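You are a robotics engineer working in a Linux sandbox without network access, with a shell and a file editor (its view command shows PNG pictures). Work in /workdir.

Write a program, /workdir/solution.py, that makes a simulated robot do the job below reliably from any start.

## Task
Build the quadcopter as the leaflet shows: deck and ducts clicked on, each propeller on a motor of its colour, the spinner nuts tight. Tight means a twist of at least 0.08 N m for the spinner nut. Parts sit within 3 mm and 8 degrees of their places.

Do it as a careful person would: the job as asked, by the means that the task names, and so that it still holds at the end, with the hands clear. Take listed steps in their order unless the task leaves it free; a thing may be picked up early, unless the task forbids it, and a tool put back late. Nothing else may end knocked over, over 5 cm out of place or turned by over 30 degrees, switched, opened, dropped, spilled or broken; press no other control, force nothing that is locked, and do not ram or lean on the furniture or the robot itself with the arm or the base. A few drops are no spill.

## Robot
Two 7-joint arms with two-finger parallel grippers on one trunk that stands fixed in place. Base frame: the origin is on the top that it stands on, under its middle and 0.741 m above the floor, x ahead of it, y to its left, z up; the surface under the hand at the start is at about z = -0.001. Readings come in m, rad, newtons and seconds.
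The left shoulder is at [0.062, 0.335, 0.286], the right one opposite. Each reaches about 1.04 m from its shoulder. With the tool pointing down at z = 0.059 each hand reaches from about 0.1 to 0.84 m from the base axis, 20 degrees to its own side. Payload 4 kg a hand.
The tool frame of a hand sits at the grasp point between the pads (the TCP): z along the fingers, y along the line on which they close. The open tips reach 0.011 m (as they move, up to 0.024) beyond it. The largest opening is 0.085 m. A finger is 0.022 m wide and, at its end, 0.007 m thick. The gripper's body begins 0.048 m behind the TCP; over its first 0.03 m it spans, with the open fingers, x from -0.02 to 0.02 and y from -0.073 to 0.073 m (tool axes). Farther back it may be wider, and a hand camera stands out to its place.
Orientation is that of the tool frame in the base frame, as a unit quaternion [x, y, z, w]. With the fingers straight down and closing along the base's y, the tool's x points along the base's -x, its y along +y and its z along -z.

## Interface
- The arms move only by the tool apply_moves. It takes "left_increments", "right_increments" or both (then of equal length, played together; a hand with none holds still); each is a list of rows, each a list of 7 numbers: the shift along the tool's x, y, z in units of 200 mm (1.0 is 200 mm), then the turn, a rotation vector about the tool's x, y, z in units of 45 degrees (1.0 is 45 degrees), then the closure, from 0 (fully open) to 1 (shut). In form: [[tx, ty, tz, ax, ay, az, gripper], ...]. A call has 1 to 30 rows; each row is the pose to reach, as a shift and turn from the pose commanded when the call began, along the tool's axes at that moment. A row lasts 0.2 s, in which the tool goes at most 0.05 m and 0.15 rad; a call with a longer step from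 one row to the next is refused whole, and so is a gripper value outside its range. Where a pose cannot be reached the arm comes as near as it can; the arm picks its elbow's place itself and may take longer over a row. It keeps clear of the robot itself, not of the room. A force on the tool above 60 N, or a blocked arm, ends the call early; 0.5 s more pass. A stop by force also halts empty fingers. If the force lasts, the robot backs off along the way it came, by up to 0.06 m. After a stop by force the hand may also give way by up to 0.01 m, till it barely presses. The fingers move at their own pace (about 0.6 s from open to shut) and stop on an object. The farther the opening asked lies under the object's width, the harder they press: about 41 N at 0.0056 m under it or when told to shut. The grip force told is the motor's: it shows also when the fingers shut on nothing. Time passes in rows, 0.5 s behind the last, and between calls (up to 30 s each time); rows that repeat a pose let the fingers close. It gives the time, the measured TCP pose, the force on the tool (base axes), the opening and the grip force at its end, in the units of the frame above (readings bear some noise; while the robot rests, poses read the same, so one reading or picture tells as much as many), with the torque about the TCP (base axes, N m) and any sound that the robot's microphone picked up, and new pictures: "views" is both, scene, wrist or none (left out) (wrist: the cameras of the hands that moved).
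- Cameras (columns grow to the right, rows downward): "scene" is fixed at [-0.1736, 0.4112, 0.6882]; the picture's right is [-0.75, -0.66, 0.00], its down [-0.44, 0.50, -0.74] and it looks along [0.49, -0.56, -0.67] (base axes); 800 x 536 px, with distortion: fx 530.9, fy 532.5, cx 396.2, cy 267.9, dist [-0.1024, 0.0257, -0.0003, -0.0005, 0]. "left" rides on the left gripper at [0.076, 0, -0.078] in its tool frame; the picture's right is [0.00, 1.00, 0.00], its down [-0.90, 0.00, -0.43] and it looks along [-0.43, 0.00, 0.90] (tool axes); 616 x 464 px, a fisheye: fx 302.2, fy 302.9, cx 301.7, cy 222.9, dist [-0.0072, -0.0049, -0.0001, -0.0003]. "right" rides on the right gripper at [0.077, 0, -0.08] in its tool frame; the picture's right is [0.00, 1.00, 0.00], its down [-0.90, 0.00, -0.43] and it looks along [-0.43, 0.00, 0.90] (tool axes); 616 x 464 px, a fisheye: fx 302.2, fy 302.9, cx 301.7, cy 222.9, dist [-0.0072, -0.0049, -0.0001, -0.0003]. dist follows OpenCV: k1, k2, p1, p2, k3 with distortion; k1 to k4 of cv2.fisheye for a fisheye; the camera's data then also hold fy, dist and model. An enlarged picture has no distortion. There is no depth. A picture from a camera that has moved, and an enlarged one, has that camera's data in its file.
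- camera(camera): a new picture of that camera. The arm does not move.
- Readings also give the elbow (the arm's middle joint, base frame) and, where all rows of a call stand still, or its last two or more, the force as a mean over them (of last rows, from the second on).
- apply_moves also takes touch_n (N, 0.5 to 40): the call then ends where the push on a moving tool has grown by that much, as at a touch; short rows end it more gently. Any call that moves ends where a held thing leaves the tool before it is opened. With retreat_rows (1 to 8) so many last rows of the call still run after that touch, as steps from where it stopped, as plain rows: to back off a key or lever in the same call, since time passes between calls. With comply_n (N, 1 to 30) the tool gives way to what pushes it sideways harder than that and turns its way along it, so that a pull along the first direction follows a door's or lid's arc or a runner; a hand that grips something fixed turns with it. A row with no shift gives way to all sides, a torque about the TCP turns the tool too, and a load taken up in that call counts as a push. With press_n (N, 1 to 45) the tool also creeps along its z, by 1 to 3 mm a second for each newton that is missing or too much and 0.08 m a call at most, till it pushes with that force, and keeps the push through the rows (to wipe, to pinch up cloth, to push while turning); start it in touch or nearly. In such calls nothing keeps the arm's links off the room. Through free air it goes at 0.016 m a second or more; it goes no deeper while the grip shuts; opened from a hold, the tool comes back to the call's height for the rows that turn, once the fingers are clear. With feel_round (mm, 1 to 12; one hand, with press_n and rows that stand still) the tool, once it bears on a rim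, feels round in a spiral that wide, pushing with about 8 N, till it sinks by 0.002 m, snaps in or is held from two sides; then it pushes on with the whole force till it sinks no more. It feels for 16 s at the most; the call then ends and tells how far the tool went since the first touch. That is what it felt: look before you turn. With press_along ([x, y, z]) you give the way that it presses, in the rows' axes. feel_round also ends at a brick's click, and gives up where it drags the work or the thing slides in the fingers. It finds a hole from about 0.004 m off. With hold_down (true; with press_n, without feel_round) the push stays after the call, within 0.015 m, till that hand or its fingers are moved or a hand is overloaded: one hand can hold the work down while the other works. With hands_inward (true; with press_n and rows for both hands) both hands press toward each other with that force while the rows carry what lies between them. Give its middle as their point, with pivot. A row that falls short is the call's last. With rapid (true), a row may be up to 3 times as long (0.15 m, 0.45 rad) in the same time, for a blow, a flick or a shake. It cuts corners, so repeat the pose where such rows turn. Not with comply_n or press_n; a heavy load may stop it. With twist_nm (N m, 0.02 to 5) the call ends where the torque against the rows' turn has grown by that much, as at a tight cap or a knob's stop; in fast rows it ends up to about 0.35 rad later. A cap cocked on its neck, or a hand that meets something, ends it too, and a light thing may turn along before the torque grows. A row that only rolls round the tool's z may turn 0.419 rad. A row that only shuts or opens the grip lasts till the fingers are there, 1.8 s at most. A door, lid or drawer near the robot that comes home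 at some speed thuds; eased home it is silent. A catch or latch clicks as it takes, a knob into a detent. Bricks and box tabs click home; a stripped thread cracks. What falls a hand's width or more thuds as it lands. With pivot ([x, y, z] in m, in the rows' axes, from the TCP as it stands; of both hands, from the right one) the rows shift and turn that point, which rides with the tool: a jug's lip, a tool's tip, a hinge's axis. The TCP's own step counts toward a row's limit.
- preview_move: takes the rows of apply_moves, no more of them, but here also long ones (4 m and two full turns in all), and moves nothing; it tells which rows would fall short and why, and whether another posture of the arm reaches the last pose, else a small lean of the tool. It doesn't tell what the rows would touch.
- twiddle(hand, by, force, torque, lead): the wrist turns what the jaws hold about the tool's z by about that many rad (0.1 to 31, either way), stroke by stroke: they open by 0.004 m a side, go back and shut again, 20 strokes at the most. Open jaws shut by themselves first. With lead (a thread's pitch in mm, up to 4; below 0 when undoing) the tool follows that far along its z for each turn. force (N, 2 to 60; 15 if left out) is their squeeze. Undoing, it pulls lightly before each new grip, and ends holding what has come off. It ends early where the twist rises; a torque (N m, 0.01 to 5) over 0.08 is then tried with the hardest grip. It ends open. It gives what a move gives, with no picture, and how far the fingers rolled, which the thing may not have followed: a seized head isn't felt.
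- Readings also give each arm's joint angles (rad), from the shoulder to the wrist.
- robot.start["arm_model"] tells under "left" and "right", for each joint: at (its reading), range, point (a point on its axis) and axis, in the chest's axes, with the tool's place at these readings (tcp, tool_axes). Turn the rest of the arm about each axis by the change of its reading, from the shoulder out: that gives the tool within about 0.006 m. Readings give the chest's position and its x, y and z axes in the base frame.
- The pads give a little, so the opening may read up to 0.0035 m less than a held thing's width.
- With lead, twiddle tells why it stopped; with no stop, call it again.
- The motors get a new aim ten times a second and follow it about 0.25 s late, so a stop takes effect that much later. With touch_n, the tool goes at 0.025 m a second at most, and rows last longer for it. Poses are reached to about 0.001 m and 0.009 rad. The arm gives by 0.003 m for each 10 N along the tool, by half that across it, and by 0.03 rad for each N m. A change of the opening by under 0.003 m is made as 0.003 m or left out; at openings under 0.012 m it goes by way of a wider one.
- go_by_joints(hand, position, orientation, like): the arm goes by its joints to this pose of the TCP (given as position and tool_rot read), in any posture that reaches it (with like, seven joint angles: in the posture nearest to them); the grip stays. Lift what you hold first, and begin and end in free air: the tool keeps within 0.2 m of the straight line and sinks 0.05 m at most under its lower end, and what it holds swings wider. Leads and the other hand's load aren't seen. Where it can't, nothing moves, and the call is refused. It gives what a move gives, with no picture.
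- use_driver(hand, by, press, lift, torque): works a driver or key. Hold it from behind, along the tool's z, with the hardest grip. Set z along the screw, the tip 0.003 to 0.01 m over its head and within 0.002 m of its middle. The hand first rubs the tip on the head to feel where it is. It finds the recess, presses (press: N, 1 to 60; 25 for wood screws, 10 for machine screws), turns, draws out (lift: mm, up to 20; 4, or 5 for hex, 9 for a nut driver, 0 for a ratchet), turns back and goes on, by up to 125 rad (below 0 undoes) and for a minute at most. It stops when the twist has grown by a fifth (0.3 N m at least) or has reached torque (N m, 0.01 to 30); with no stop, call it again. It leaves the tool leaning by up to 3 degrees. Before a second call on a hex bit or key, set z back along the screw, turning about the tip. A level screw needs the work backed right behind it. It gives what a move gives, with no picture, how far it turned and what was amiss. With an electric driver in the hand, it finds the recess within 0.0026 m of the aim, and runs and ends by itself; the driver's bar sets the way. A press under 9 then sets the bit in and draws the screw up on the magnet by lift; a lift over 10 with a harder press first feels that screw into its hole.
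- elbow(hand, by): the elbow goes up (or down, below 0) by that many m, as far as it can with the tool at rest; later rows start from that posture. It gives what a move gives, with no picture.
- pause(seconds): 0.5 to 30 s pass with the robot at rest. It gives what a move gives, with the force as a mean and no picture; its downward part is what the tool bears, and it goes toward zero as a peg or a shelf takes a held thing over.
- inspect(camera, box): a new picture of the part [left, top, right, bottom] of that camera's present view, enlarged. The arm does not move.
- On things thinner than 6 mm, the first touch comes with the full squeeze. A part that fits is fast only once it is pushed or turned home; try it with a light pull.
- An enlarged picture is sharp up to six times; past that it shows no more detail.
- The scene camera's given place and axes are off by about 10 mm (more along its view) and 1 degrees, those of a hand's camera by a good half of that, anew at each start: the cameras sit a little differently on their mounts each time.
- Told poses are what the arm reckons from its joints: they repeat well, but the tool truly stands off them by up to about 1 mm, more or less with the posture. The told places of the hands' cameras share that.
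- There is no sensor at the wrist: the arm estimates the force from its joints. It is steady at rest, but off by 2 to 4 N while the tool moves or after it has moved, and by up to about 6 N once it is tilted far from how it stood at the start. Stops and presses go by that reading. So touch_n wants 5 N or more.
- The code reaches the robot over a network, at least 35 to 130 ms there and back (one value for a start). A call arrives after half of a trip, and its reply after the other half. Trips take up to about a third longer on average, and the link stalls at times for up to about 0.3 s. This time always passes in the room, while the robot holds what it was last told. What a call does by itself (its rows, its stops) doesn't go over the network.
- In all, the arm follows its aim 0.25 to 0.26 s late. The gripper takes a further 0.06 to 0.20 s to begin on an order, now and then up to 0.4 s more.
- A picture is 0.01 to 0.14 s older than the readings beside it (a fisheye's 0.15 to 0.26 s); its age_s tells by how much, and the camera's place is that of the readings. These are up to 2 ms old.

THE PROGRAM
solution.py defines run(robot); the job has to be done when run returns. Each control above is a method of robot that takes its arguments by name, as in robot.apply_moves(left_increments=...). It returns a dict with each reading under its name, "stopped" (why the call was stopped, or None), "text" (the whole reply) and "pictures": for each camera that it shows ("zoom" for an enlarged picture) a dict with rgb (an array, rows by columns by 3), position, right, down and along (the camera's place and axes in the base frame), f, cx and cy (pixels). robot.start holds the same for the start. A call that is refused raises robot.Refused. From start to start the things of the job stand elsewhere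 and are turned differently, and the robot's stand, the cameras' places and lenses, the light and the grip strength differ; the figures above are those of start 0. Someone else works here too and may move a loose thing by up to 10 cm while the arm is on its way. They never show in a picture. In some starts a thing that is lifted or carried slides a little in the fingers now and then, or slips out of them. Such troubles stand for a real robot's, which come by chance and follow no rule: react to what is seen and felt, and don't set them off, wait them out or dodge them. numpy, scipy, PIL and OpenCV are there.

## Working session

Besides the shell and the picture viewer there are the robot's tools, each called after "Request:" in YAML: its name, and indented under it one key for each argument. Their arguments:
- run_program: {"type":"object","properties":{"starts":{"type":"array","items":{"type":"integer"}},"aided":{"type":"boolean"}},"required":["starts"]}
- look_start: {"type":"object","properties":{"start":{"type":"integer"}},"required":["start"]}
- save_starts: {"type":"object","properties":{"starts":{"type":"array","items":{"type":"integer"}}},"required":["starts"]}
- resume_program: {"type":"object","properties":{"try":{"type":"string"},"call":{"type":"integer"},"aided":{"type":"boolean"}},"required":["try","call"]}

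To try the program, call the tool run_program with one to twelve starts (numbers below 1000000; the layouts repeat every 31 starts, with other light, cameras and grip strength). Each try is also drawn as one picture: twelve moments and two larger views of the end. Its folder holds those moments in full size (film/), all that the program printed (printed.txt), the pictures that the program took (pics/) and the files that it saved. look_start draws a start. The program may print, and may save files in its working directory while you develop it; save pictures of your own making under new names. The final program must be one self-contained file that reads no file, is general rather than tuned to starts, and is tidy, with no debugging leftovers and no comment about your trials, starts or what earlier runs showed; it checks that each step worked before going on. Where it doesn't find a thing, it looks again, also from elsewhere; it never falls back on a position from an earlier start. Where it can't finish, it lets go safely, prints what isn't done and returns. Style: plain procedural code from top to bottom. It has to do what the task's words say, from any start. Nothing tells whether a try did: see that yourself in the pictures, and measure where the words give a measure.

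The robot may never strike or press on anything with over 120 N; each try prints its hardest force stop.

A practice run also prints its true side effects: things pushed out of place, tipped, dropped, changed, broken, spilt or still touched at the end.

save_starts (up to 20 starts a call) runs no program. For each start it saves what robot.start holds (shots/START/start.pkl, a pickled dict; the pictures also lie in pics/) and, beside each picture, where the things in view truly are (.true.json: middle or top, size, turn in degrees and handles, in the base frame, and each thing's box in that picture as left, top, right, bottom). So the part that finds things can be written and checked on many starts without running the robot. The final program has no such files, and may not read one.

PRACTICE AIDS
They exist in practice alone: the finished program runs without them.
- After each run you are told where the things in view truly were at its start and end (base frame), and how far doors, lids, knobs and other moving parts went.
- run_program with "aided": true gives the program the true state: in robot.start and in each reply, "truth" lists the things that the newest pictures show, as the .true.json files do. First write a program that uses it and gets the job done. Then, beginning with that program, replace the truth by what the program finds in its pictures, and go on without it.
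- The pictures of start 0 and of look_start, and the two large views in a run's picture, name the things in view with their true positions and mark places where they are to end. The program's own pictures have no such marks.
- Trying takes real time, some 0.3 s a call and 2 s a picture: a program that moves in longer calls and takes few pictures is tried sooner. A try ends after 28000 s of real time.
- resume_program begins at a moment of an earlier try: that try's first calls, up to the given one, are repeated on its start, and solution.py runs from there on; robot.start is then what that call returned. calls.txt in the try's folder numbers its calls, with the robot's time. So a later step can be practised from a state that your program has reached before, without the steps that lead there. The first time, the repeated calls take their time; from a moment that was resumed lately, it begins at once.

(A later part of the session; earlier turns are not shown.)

```bash
cd /workdir && ls && cat build.py && cat ed.py && wc -l src/*.py
```

```text
ba.py
brief.py
build.py
dev
dev0.py
drops.py
dry.py
dryall.sh
ed.py
geo.py
geo_frame.py
geo_parts.py
getview.py
lg.sh
lib0.py
montage.py
off.py
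pics
rt.py
runs
shots
solution.py
src
src_bak10
src_bak11
src_bak5
src_bak6
src_bak7
src_bak8
src_bak9
start0
stats.py
sv.py
tmp
why.py
worlds.txt
import sys,glob
s=''.join(open(f).read() for f in sorted(glob.glob('/workdir/src/*.py')))
for d in sys.argv[1:]: s+='\n\n'+open(f'/workdir/dev/{d}.py').read()
open('/workdir/solution.py','w').write(s)
compile(s,'solution.py','exec');print(len(s.splitlines()),'lines')
def sub(f, *pairs):
    p='/workdir/src/'+f+'.py' if '/' not in f else '/workdir/'+f; s=open(p).read()
    for a,b in zip(pairs[::2],pairs[1::2]):
        assert s.count(a)==1,(f,s.count(a),a)
        s=s.replace(a,b)
    open(p,'w').write(s)
def fn(f, name, text):
    import re
    p='/workdir/src/'+f+'.py'; s=open(p).read()
    a=s.index('def '+name+'('); m=re.search(r'\n\n\n(?=\S)',s[a:]); b=a+m.start() if m else len(s.rstrip('\n'))
    s=s[:a]+text.strip('\n')+s[b:] if text else s[:a].rstrip('\n')+s[b:]
    open(p,'w').write(s)
    77 src/a_head.py
   136 src/b_shapes.py
   231 src/c_parts.py
   180 src/d_vision.py
   451 src/e_arms.py
   234 src/f_measure.py
   373 src/g_survey.py
   218 src/h_plan.py
   208 src/i_work.py
   209 src/j_main.py
  2317 total
```

```bash
cd /workdir && cat src/a_head.py src/b_shapes.py src/c_parts.py
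```

```text
"""Builds the quadcopter of the leaflet with two arms.

Every part has a small solid model. A part is found by its colour, measured by fitting the model's
edges to enlarged pictures, measured again in the hand, set on the frame and checked there.
Lengths are in mm and angles in rad; a pose is a 4 x 4 matrix.
"""
import itertools

import cv2
import numpy as np
from scipy import ndimage
from scipy.optimize import least_squares
from scipy.spatial.distance import cdist
from scipy.spatial.transform import Rotation

PI = np.pi
DEG = PI / 180
X, Y, Z = np.eye(3)
HANDS = ("left", "right")


# ---------------------------------------------------------------- poses

def unit(v):
    return v / (np.linalg.norm(v, axis=-1, keepdims=True) + 1e-12)


def shift(x=0.0, y=0.0, z=0.0):
    pose = np.eye(4)
    pose[:3, 3] = x, y, z
    return pose


def turn(rotvec):
    pose = np.eye(4)
    pose[:3, :3] = cv2.Rodrigues(np.asarray(rotvec, float))[0]
    return pose


def inverse(pose):
    back = np.eye(4)
    back[:3, :3] = pose[:3, :3].T
    back[:3, 3] = -pose[:3, :3].T @ pose[:3, 3]
    return back


def apply(pose, points):
    return np.asarray(points, float) @ pose[:3, :3].T + pose[:3, 3]


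def rotvec_of(pose):
    return Rotation.from_matrix(pose[:3, :3]).as_rotvec()


def yaw_of(pose):
    return np.arctan2(pose[1, 0], pose[0, 0])


def wrap(angle, period=2 * PI):
    return (angle + period / 2) % period - period / 2


def angle_between(a, b):
    return np.arccos(np.clip(unit(a) @ unit(b), -1, 1))


def gap(a, b):
    """The distance and the angle between two poses."""
    return np.linalg.norm(a[:3, 3] - b[:3, 3]), np.linalg.norm(rotvec_of(inverse(a) @ b))


def nudged(pose, motion):
    """The pose shifted by motion[:3] and turned about its origin by motion[3:], in base axes."""
    moved = turn(motion[3:]) @ pose
    moved[:3, 3] = pose[:3, 3] + motion[:3]
    return moved


# ---------------------------------------------------------------- solid models

def new_model():
    return {"solids": [], "edges": [], "limbs": [], "patches": [], "label": None, "mirror": False}


def outline(sx, sy, corner, pitch):
    """Points round a rectangle with rounded corners, and their outward normals."""
    points, normals = [], []
    core = np.array([sx / 2 - corner, sy / 2 - corner, 0])
    arc = max(3, round(corner * PI / 2 / pitch)) if corner > 1.3 else 0
    for k in range(4):
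        normal = np.round([np.cos(k * PI / 2), np.sin(k * PI / 2), 0])
        along = np.cross(Z, normal)
        count = int(2 * abs(core @ along) / pitch + 0.3)
        for t in (np.arange(count) + 0.5) / max(count, 1) * 2 - 1:
            points.append(core * (normal + t * along) + corner * normal)
            normals.append(normal)
        for a in (k + (np.arange(arc) + 0.5) / max(arc, 1)) * PI / 2:
            normals.append(np.array([np.cos(a), np.sin(a), 0]))
            points.append(core * (normal + along) + corner * normals[-1])
    return np.array(points), np.array(normals)


def add_edge(model, at, point, side_a, side_b, fillet=0.0):
    """One sample of the edge between two faces with the normals side_a and side_b."""
    core = apply(at, point - fillet * (side_a + side_b))
    model["edges"].append(np.r_[core, at[:3, :3] @ side_a, at[:3, :3] @ side_b, fillet])


def add_loop(model, at, sx, sy, corner, z, up=1, out=1, fillet=0.0, pitch=2.5):
    for point, normal in zip(*outline(sx, sy, corner, pitch)):
        add_edge(model, at, point + z * Z, up * Z, out * normal, fillet)


def add_hole(model, at, diameter, depth):
    for z, up in ((0, -1), (depth, 1)):
        add_loop(model, at, diameter, diameter, diameter / 2, z, up, -1)


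def add_limb(model, at, centre, radius, slope=0.0):
    """A ring of a smooth surface: it adds to the outline wherever the view grazes it."""
    for side in (-1, 1):
        model["limbs"].append(np.r_[apply(at, centre), at[:3, 2], radius, slope, side])


def add_solid(model, at, sx, sy, corner, z0, z1, wall=1e3):
    model["solids"].append((inverse(at), sx / 2 - corner, sy / 2 - corner, corner, z0, z1, wall))


def add_patch(model, at, point, normal, colour):
    model["patches"].append(np.r_[apply(at, point), at[:3, :3] @ normal, COLOURS.index(colour)])


def add_prism(model, at, sx, sy, corner, z0, z1, colour=None, wall=1e3, fillet=0.0, pitch=2.5):
    """An upright prism with rounded corners; with a wall it is hollow."""
    add_solid(model, at, sx, sy, corner, z0 + 0.6 * fillet, z1 - 0.6 * fillet, wall)
    for z, up in ((z0, -1), (z1, 1)):
        add_loop(model, at, sx, sy, corner, z, up, 1, fillet, pitch)
        if wall < sx:
            add_loop(model, at, sx - 2 * wall, sy - 2 * wall, max(corner - wall, 0), z, up, -1, 0, pitch)
    count = int((z1 - z0 - 2 * fillet) / min(pitch, 2.5) + 0.3)
    levels = z0 + fillet + (np.arange(count) + 0.5) / max(count, 1) * (z1 - z0 - 2 * fillet)
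    for i, j in itertools.product((-1, 1), repeat=2) if sx > 2 * corner else [(0, 0)]:
        for z in levels:
            add_limb(model, at, [i * (sx / 2 - corner), j * (sy / 2 - corner), z], corner)
    if colour:
        for point, normal in zip(*outline(sx, sy, corner, 2 * pitch)):
            add_patch(model, at, point + (z0 + z1) / 2 * Z, normal, colour)
            add_patch(model, at, point + z1 * Z - min(wall / 2, 1.5, sx / 8) * normal, Z, colour)
            if wall < sx:
                add_patch(model, at, point + (z0 + z1) / 2 * Z - wall * normal, -normal, colour)


def add_round(model, at, diameter, z0, z1, colour=None, **more):
    add_prism(model, at, diameter, diameter, diameter / 2, z0, z1, colour, **more)


def finished(model):
    for key, width in (("edges", 10), ("limbs", 9), ("patches", 7)):
        model[key] = np.array(model[key]).reshape(-1, width)
    return model


def hidden(points, eye, bodies):
    """Which points are covered, seen from the eye, by the bodies (pairs of model and pose)."""
    covered = np.zeros(len(points), bool)
    steps = np.linspace(0, 1, 9)
    for model, pose in bodies:
        local = apply(inverse(pose), np.vstack([points, eye]))
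        for at, hx, hy, corner, z0, z1, wall in model["solids"]:
            p = apply(at, local)
            p, ray = p[:-1], p[-1] - p[:-1]
            ends = (np.array([[z0], [z1]]) - p[:, 2]) / (ray[:, 2] + 1e-9)
            t0, t1 = np.clip(ends.min(0), 0, 1), np.clip(ends.max(0), 0, 1)
            t = t0[:, None] + (t1 - t0)[:, None] * steps
            dx = np.abs(p[:, :1] + t * ray[:, :1]) - hx
            dy = np.abs(p[:, 1:2] + t * ray[:, 1:2]) - hy
            depth = corner - np.hypot(np.maximum(dx, 0), np.maximum(dy, 0)) - np.minimum(np.maximum(dx, dy), 0)
            covered |= (t1 > t0) & (depth.max(1) > 0) & (depth.min(1) < wall)
    return covered


def all_contours(model, eye):
    """Every contour sample in the model's axes: place, normal across the view, way out, and if it faces the eye."""
    edges, limbs = model["edges"], model["limbs"]
    core, a, b, fillet = edges[:, :3], edges[:, 3:6], edges[:, 6:9], edges[:, 9:]
    ray = unit(eye - core)
    facing_a, facing_b = (a * ray).sum(1), (b * ray).sum(1)
    normal = unit(np.cross(np.cross(a, b), ray))
    normal *= np.where((normal * (a + b)).sum(1) < 0, -1, 1)[:, None]
    crease = (facing_a > 0) & (facing_b > 0)
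    out = np.where(crease[:, None], unit(a + b), normal)
    facing = (np.maximum(facing_a, facing_b) > 0) & ~(crease & (np.minimum(facing_a, facing_b) < 0.1))
    centre, axis, radius, slope, side = limbs[:, :3], limbs[:, 3:6], limbs[:, 6:7], limbs[:, 7:8], limbs[:, 8:]
    height = ((eye - centre) * axis).sum(1, keepdims=True)
    across = eye - centre - height * axis
    cos = (radius - slope * height) / (np.linalg.norm(across, axis=1, keepdims=True) + 1e-9)
    sin = side * np.sqrt(np.clip(1 - cos ** 2, 0, 1))
    radial = cos * unit(across) + sin * np.cross(axis, unit(across))
    limb_normal = unit(radial + slope * axis)
    return (np.vstack([core + fillet * out, centre + radius * radial]), np.vstack([normal, limb_normal]),
            np.vstack([out, limb_normal]), np.r_[facing, np.abs(cos[:, 0]) < 0.9])


def contours(model, pose, view, others=()):
    """The contour samples that a view can see, and their normals, in the base frame."""
    eye = view["pose"][:3, 3]
    points, normals, out, facing = all_contours(model, apply(inverse(pose), eye))
    probes = apply(pose, (points + 0.25 * out)[facing])
    points, normals = apply(pose, points[facing]), normals[facing] @ pose[:3, :3].T
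    seen = in_picture(view, project(view, points), 6)
    seen &= ~hidden(probes + 0.5 * unit(eye - probes), eye, [(model, pose), *others, *view["bodies"]])
    return points[seen], normals[seen]


# ---------------------------------------------------------------- the kit

HUES = {"red": (-15, 30, 0.55), "orange": (38, 70, 0.9), "yellow": (72, 98, 0.85), "green": (108, 140, 0.6),
        "board": (128, 168, 0.28), "teal": (166, 205, 0.3), "blue": (208, 265, 0.3)}
COLOURS = [*HUES, "grey", "wood"]
WOOD = np.array([0.19, -0.38])
HERE = np.eye(4)
MOTORS = [(68, 50, "orange"), (-68, 50, "green"), (-68, -50, "orange"), (68, -50, "green")]


def frame_model():
    model = new_model()
    add_prism(model, shift(0, -4), 44, 124, 3, 9, 12, "grey", fillet=1.0, pitch=5)
    for x, y, colour in MOTORS:
        at, i, j = shift(x, y), np.sign(x), np.sign(y)
        add_round(model, at, 34, 9, 12, fillet=1.0, pitch=5)
        add_prism(model, at @ turn(Z * np.arctan2(32 * j, 50 * i)) @ shift(-35), 50, 14.8, 0, 9, 12, fillet=1.0, pitch=5)
        add_round(model, at, 21.9, 12, 24.8, colour)
        add_solid(model, at, 18.4, 18.4, 9.2, 24.8, 27.1)
        add_loop(model, at, 18.5, 18.5, 9.25, 27.1)
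        for point in outline(12, 12, 6, 3)[0]:
            add_patch(model, at, point + 27.1 * Z, Z, colour)
        add_solid(model, at, 4.6, 4.6, 2.3, 27.1, 42.3)
        add_loop(model, at, 4.8, 4.8, 2.4, 43.0, fillet=1.4)
        for z in (37, 38, 39, 40, 41):
            add_limb(model, at, z * Z, 2.45)
        add_round(model, shift(15 * i, 4 + 34 * j), 6.3, 12, 37.9, "blue")
        add_round(model, shift(15 * i, 4 + 34 * j), 3.8, 37.9, 42.7)
        add_round(model, shift(15.25 * i, 4 + 15.25 * j), 6.2, 12, 15.6, "red")
        add_round(model, shift(15.25 * i, 4 + 15.25 * j), 2.8, 15.6, 22.7)
    add_tray(model, shift(0, -52), 20, 17, 12, 12, 19.7)
    return finished(model)


def add_tray(model, at, sx, sy, base, floor, top):
    """Four walls with a lead-in round a pocket of sx by sy."""
    add_solid(model, at, sx + 6.2, sy + 6.2, 0, base - 1, floor)
    add_solid(model, at, sx + 6.2, sy + 6.2, 0, floor, top - 1.25, 3.1)
    add_solid(model, at, sx + 6.2, sy + 6.2, 0, floor, top, 1.5)
    add_loop(model, at, sx + 6.2, sy + 6.2, 0, top)
    add_loop(model, at, sx + 6.2, sy + 6.2, 0, base + 0.3, -1)
    add_loop(model, at, sx, sy, 0, top - 1.25, 1, -1)
    add_loop(model, at, sx, sy, 0, floor + 0.3, -1, -1)


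def camera_model():
    model = new_model()
    add_prism(model, HERE, 18.9, 16, 1, 0, 28, "yellow", fillet=1.0, pitch=1.5)
    add_round(model, shift(0, 0, 19) @ turn(X * PI / 2), 13.3, 8, 19, "grey", pitch=2)
    return finished(model)


def board_model():
    model = new_model()
    add_prism(model, HERE, 38, 38, 3.2, 0, 1.9, "board", pitch=2)
    add_solid(model, HERE, 21.5, 22, 0, 1.9, 6.7)
    add_loop(model, HERE, 21.8, 22, 0, 2.2, -1)
    for i, j in itertools.product((-1, 1), repeat=2):
        add_hole(model, shift(15.25 * i, 15.25 * j), 3.8, 1.9)
        for z in (4, 6, 8, 10, 12):
            add_limb(model, HERE, [10.3 * i, 10.6 * j, z], 0.45)
    for x in (-10, -6, -2, 2, 6, 10):
        add_solid(model, shift(x), 1.4, 22, 0, 6.7, 14.1)
        add_loop(model, shift(x), 1.4, 22, 0, 14.1, pitch=4.5)
        add_patch(model, shift(x), 14.1 * Z, Z, "grey")
        for y in (-7, 0, 7):
            add_patch(model, HERE, [x, y, 0], -Z, "board")
    return finished(model)


def deck_model():
    model = new_model()
    add_prism(model, HERE, 42.1, 80.1, 3.3, 0, 2.5, "grey")
    add_tray(model, HERE, 31, 53, 2.5, 2.5, 13.75)
    for i, j in itertools.product((-1, 1), repeat=2):
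        add_hole(model, shift(15 * i, 34 * j), 4.6, 2.5)
    for point in outline(34, 56, 0, 6)[0]:
        add_patch(model, HERE, point + 13.75 * Z, Z, "grey")
        add_patch(model, HERE, point, -Z, "grey")
    return finished(model)


def battery_model():
    model = new_model()
    add_prism(model, HERE, 30.1, 52, 1.75, 0, 28, fillet=1.75)
    for j in (-1, 1):
        for x in range(-12, 13, 3):
            add_edge(model, HERE, np.array([x, 11.7 * j, 28.1]), Z, j * Y)
        for a, y in itertools.product((-9, 0, 9), (15, 22)):
            add_patch(model, HERE, [a, j * y, 28], Z, "red")
            add_patch(model, HERE, [a, j * y, 0], -Z, "red")
            add_patch(model, HERE, [a, j * 26, y - 4], j * Y, "red")
            for i in (-1, 1):
                add_patch(model, HERE, [15 * i, j * y, 14 + a], i * X, "red")
        for a in (-9, 0, 9):
            add_patch(model, HERE, [a, 9 * j, 28], Z, "grey")
            add_patch(model, HERE, [15 * j, a, 20], j * X, "grey")
            add_patch(model, HERE, [a, 6 * j, 0], -Z, "red")
    return finished({**model, "label": np.mgrid[-11:11.1:0.5, -8:8.1:0.5, 28:29].T[0]})


def duct_model():
    model = new_model()
    add_solid(model, HERE, 84, 84, 42, 0, 12, 1.9)
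    add_solid(model, HERE, 85, 85, 42.5, 12, 22, 1.2)
    add_solid(model, HERE, 87, 87, 43.5, 22, 26.5, 1.2)
    add_loop(model, HERE, 88, 88, 44, 26.9, pitch=3.5)
    add_loop(model, HERE, 80, 80, 40, 0, -1, -1, pitch=3.5)
    add_loop(model, HERE, 84, 84, 42, 0, -1, pitch=3.5)
    add_round(model, HERE, 30, 0, 6.6, "teal", wall=3.65, pitch=2)
    for point, normal in zip(*outline(86, 86, 43, 10)):
        add_patch(model, HERE, point + 26.9 * Z, Z, "teal")
        add_patch(model, HERE, point - 2 * normal, -Z, "teal")
        add_patch(model, HERE, point + 14 * Z - 2 * normal, -normal, "teal")
    for k in range(4):
        add_prism(model, turn(Z * k * PI / 2) @ shift(27.5), 26, 6, 0, 0.2, 3.4, "teal", pitch=3)
    return finished(model)


def propeller_model(colour, twist):
    model = new_model()
    add_round(model, HERE, 13.95, 0, 8.3, colour, pitch=1.2)
    add_loop(model, HERE, 5.1, 5.1, 2.55, 8.3, 1, -1, pitch=1)
    for k in range(2):
        at = turn(Z * k * PI) @ shift(21.3, 0, 4.1) @ turn(X * twist)
        add_solid(model, at, 33, 10, 5, -0.5, 0)
        for a in np.arange(-130, 131, 10) * DEG:
            add_edge(model, at, np.array([17 * np.cos(a), 6.75 * np.sin(a), 0]), Z,
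                     unit(np.array([6.75 * np.cos(a), 17 * np.sin(a), 0])))
        for x, y in itertools.product((-9, -3, 3, 9, 13), (-2.5, 2.5)):
            add_patch(model, at, [x, y, 0.3], Z, colour)
    return finished(model)


def nut_model():
    model = new_model()
    add_round(model, HERE, 16.35, 0, 12, pitch=1.2)
    add_loop(model, HERE, 5.2, 5.2, 2.6, 0, -1, -1)
    for a in np.arange(6, 84, 7) * DEG:
        add_limb(model, HERE, (12 + 9.45 * np.sin(a)) * Z, 7.55 * np.cos(a), 0.8 * np.tan(a))
    for diameter, top in ((14, 14.5), (11.5, 17.5), (7, 20)):
        add_solid(model, HERE, diameter, diameter, diameter / 2, 12, top)
    for normal in outline(8, 8, 4, 2)[1]:
        for radius, z, slope in ((8.2, 3, 0), (8.2, 9, 0), (7.2, 15, 0.3), (5.2, 19, 0.9), (2.6, 20.9, 2.2)):
            add_patch(model, HERE, radius * normal + z * Z, unit(normal + slope * Z), "grey")
    return finished({**model, "mirror": True})


def grip(axis, width, centre, span, floor=None, ledge=False, up=Z):
    """Two opposite faces to hold: their middle, half extent (across, up), and the lowest place for the finger tips.

    The floor always counts where the part has a ledge there, and otherwise only when it is set into its seat.
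    A grip without a floor is for taking the part from its underside.
    """
    return {"axis": axis, "width": width, "centre": np.array(centre, float), "span": span, "floor": floor, "ledge": ledge,
            "up": up, "slack": 0.0}


def aslant(main, length, most=75):
    """Grips at an angle to a main one. They need a wider opening, and serve only to carry a part to a better place."""
    return [{**main, "axis": apply(turn(Z * a), main["axis"]), "slack": main["width"] * (np.cos(a) - 1) + length * abs(np.sin(a))}
            for a in np.r_[-most:0:15, 15:most + 1:15] * DEG]


def box_grips(sx, sy, *faces):
    return [grip(X, sx, *faces), grip(Y, sy, *faces), *aslant(grip(X, sx, *faces), sy)]


def nut_grips():
    """A nut is held by its flats, or, where a lying one leaves no room for that, aslant or by its ends."""
    flats = [grip(axis, 16.3, (0, 0, 6), (4, 5.5), 3) for axis in outline(8, 8, 4, 2)[1][:6] @ turn(Z * PI / 12)[:3, :3]]
    return flats + [grip(np.cos(a) * Y + np.sin(a) * Z, min(23.2, 16.3 + 9.3 * abs(a)), (0, 0, 9.5), (8, 1.5), 3, up=X)
                    for a in np.r_[-75:0:15, 15:91:15] * DEG]


def lying(facts, rotation):
    """The pose of a part so turned that touches the level zero, with its middle over the origin."""
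    pose, edges = rotation @ shift(0, 0, -facts["height"] / 2), facts["model"]["edges"]
    return shift(0, 0, -(apply(pose, edges[:, :3])[:, 2] - edges[:, 9]).min()) @ pose


def kind(title, model, count, symmetry, radius, height, colours, area, grips, rests=(HERE,), lead=0.0, slant=0, proud=0.0, press=None):
    """The facts about one kind of part.

    Radius and height bound the part, and area bounds its outline on the map. Rests are the ways it can lie, the usual
    one first: poses, or turns in degrees. Lead is how far it slides into its seat, with the hand leaning by up to slant
    degrees; it then still stands proud by so much. Press gives the fingers' opening, their level on the part and the
    forces that push it home.
    """
    facts = {"title": title, "model": model, "count": count, "symmetry": symmetry, "radius": radius, "height": height,
             "colours": colours.split(), "area": area, "grips": grips, "lead": lead, "slant": slant, "proud": proud, "press": press}
    return {**facts, "rests": [rest if rest.ndim == 2 else lying(facts, turn(rest * DEG)) for rest in rests]}


PEG = 16.1
HUB = grip(Y, 14, (0, 0, 4.5), (2, 3), 1.3)
CLICK = [18, 27, 36, 45]
KINDS = {
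    "duct": kind("duct", duct_model(), 4, 4, 44, 27, "teal", (4500, 12500),
                 [grip(way, 4, 40.5 * way + 16 * Z, (3, 8), 6, True) for way in outline(8, 8, 4, 2)[1]]
                 + [grip(np.cross(Z, way), 6, 28 * way + 1.8 * Z, (3, 1.5)) for way in (X, -X, Y, -Y)],
                 [HERE, 180 * Y], lead=15, press=(36, 3.4, CLICK)),
    "frame": kind("frame", frame_model(), 1, 1, 102, 44, "grey", (8000, 50000), [grip(X, 44, (0, 0, 10), (8, 2), 4)]),
    "camera": kind("camera", camera_model(), 1, 1, 20, 28, "yellow", (400, 2100),
                   [grip(X, 19, (0, 0, 19), (7, 7), 11), grip(Y, 27.5, (0, -5.7, 19), (4, 4), 11),
                    *aslant(grip(X, 19, (0, -4, 19), (6, 6), 11), 30)],
                   [HERE, 90 * Y, -90 * Y, -90 * X, 180 * Y, 48 * X], lead=8, slant=30),
    "board": kind("flight board", board_model(), 1, 2, 26, 14, "grey board", (1150, 2900),
                  box_grips(21.6, 22, (0, 0, 9), (10, 4), 5, True) + [grip(axis, 38, (0, 0, 1), (8, 1)) for axis in (X, Y)],
                  [HERE, 180 * Y, 124 * X, 124 * Y], lead=7, slant=20),
    "deck": kind("deck", deck_model(), 1, 2, 45, 14, "grey", (1400, 6000),
                 box_grips(37.2, 59.2, (0, 0, 9), (10, 4), 3.8, True) + [grip(X, 42.1, (0, 0, 1.2), (8, 1))],
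                 [HERE, 180 * Y, 102 * Y], lead=5, press=(13, 2.7, CLICK)),
    "battery": kind("battery", battery_model(), 1, 2, 30, 28, "red", (900, 4800),
                    box_grips(30, 52, (0, 0, 19), (9, 7), 14.5),
                    [HERE, 90 * Y, 180 * Y, 90 * X], lead=9.5, slant=20, proud=2.6, press=(13, 28, [30])),
    "orange": kind("orange propeller", propeller_model("orange", 16.7 * DEG), 2, 2, 38, 8.3, "orange", (650, 1900),
                   [HUB, *aslant(HUB, 60, 30)], [shift(0, 0, PEG), HERE], lead=16.5, slant=40),
    "green": kind("green propeller", propeller_model("green", -16.7 * DEG), 2, 2, 38, 8.3, "green", (650, 1900),
                  [HUB, *aslant(HUB, 60, 30)], [shift(0, 0, PEG), HERE], lead=16.5, slant=40),
    "nut": kind("spinner nut", nut_model(), 4, 12, 12, 21.4, "grey", (30, 1000), nut_grips(),
                [90 * Y, HERE, 117 * Y], lead=5, proud=3.6),
}
STEPS = [[("camera", shift(0, -51.3, 12.3)), ("board", shift(0, 4, 16.2))],
         [("deck", shift(0, 4, 38.1))],
         [("battery", shift(0, 4, 40.6))],
         [("duct", shift(x, y, 12)) for x, y, _ in MOTORS],
         [(colour, shift(x, y, 27.6) @ turn(Z * PI / 2)) for x, y, colour in MOTORS],
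         [("nut", shift(x, y, 36)) for x, y, _ in MOTORS]]
```

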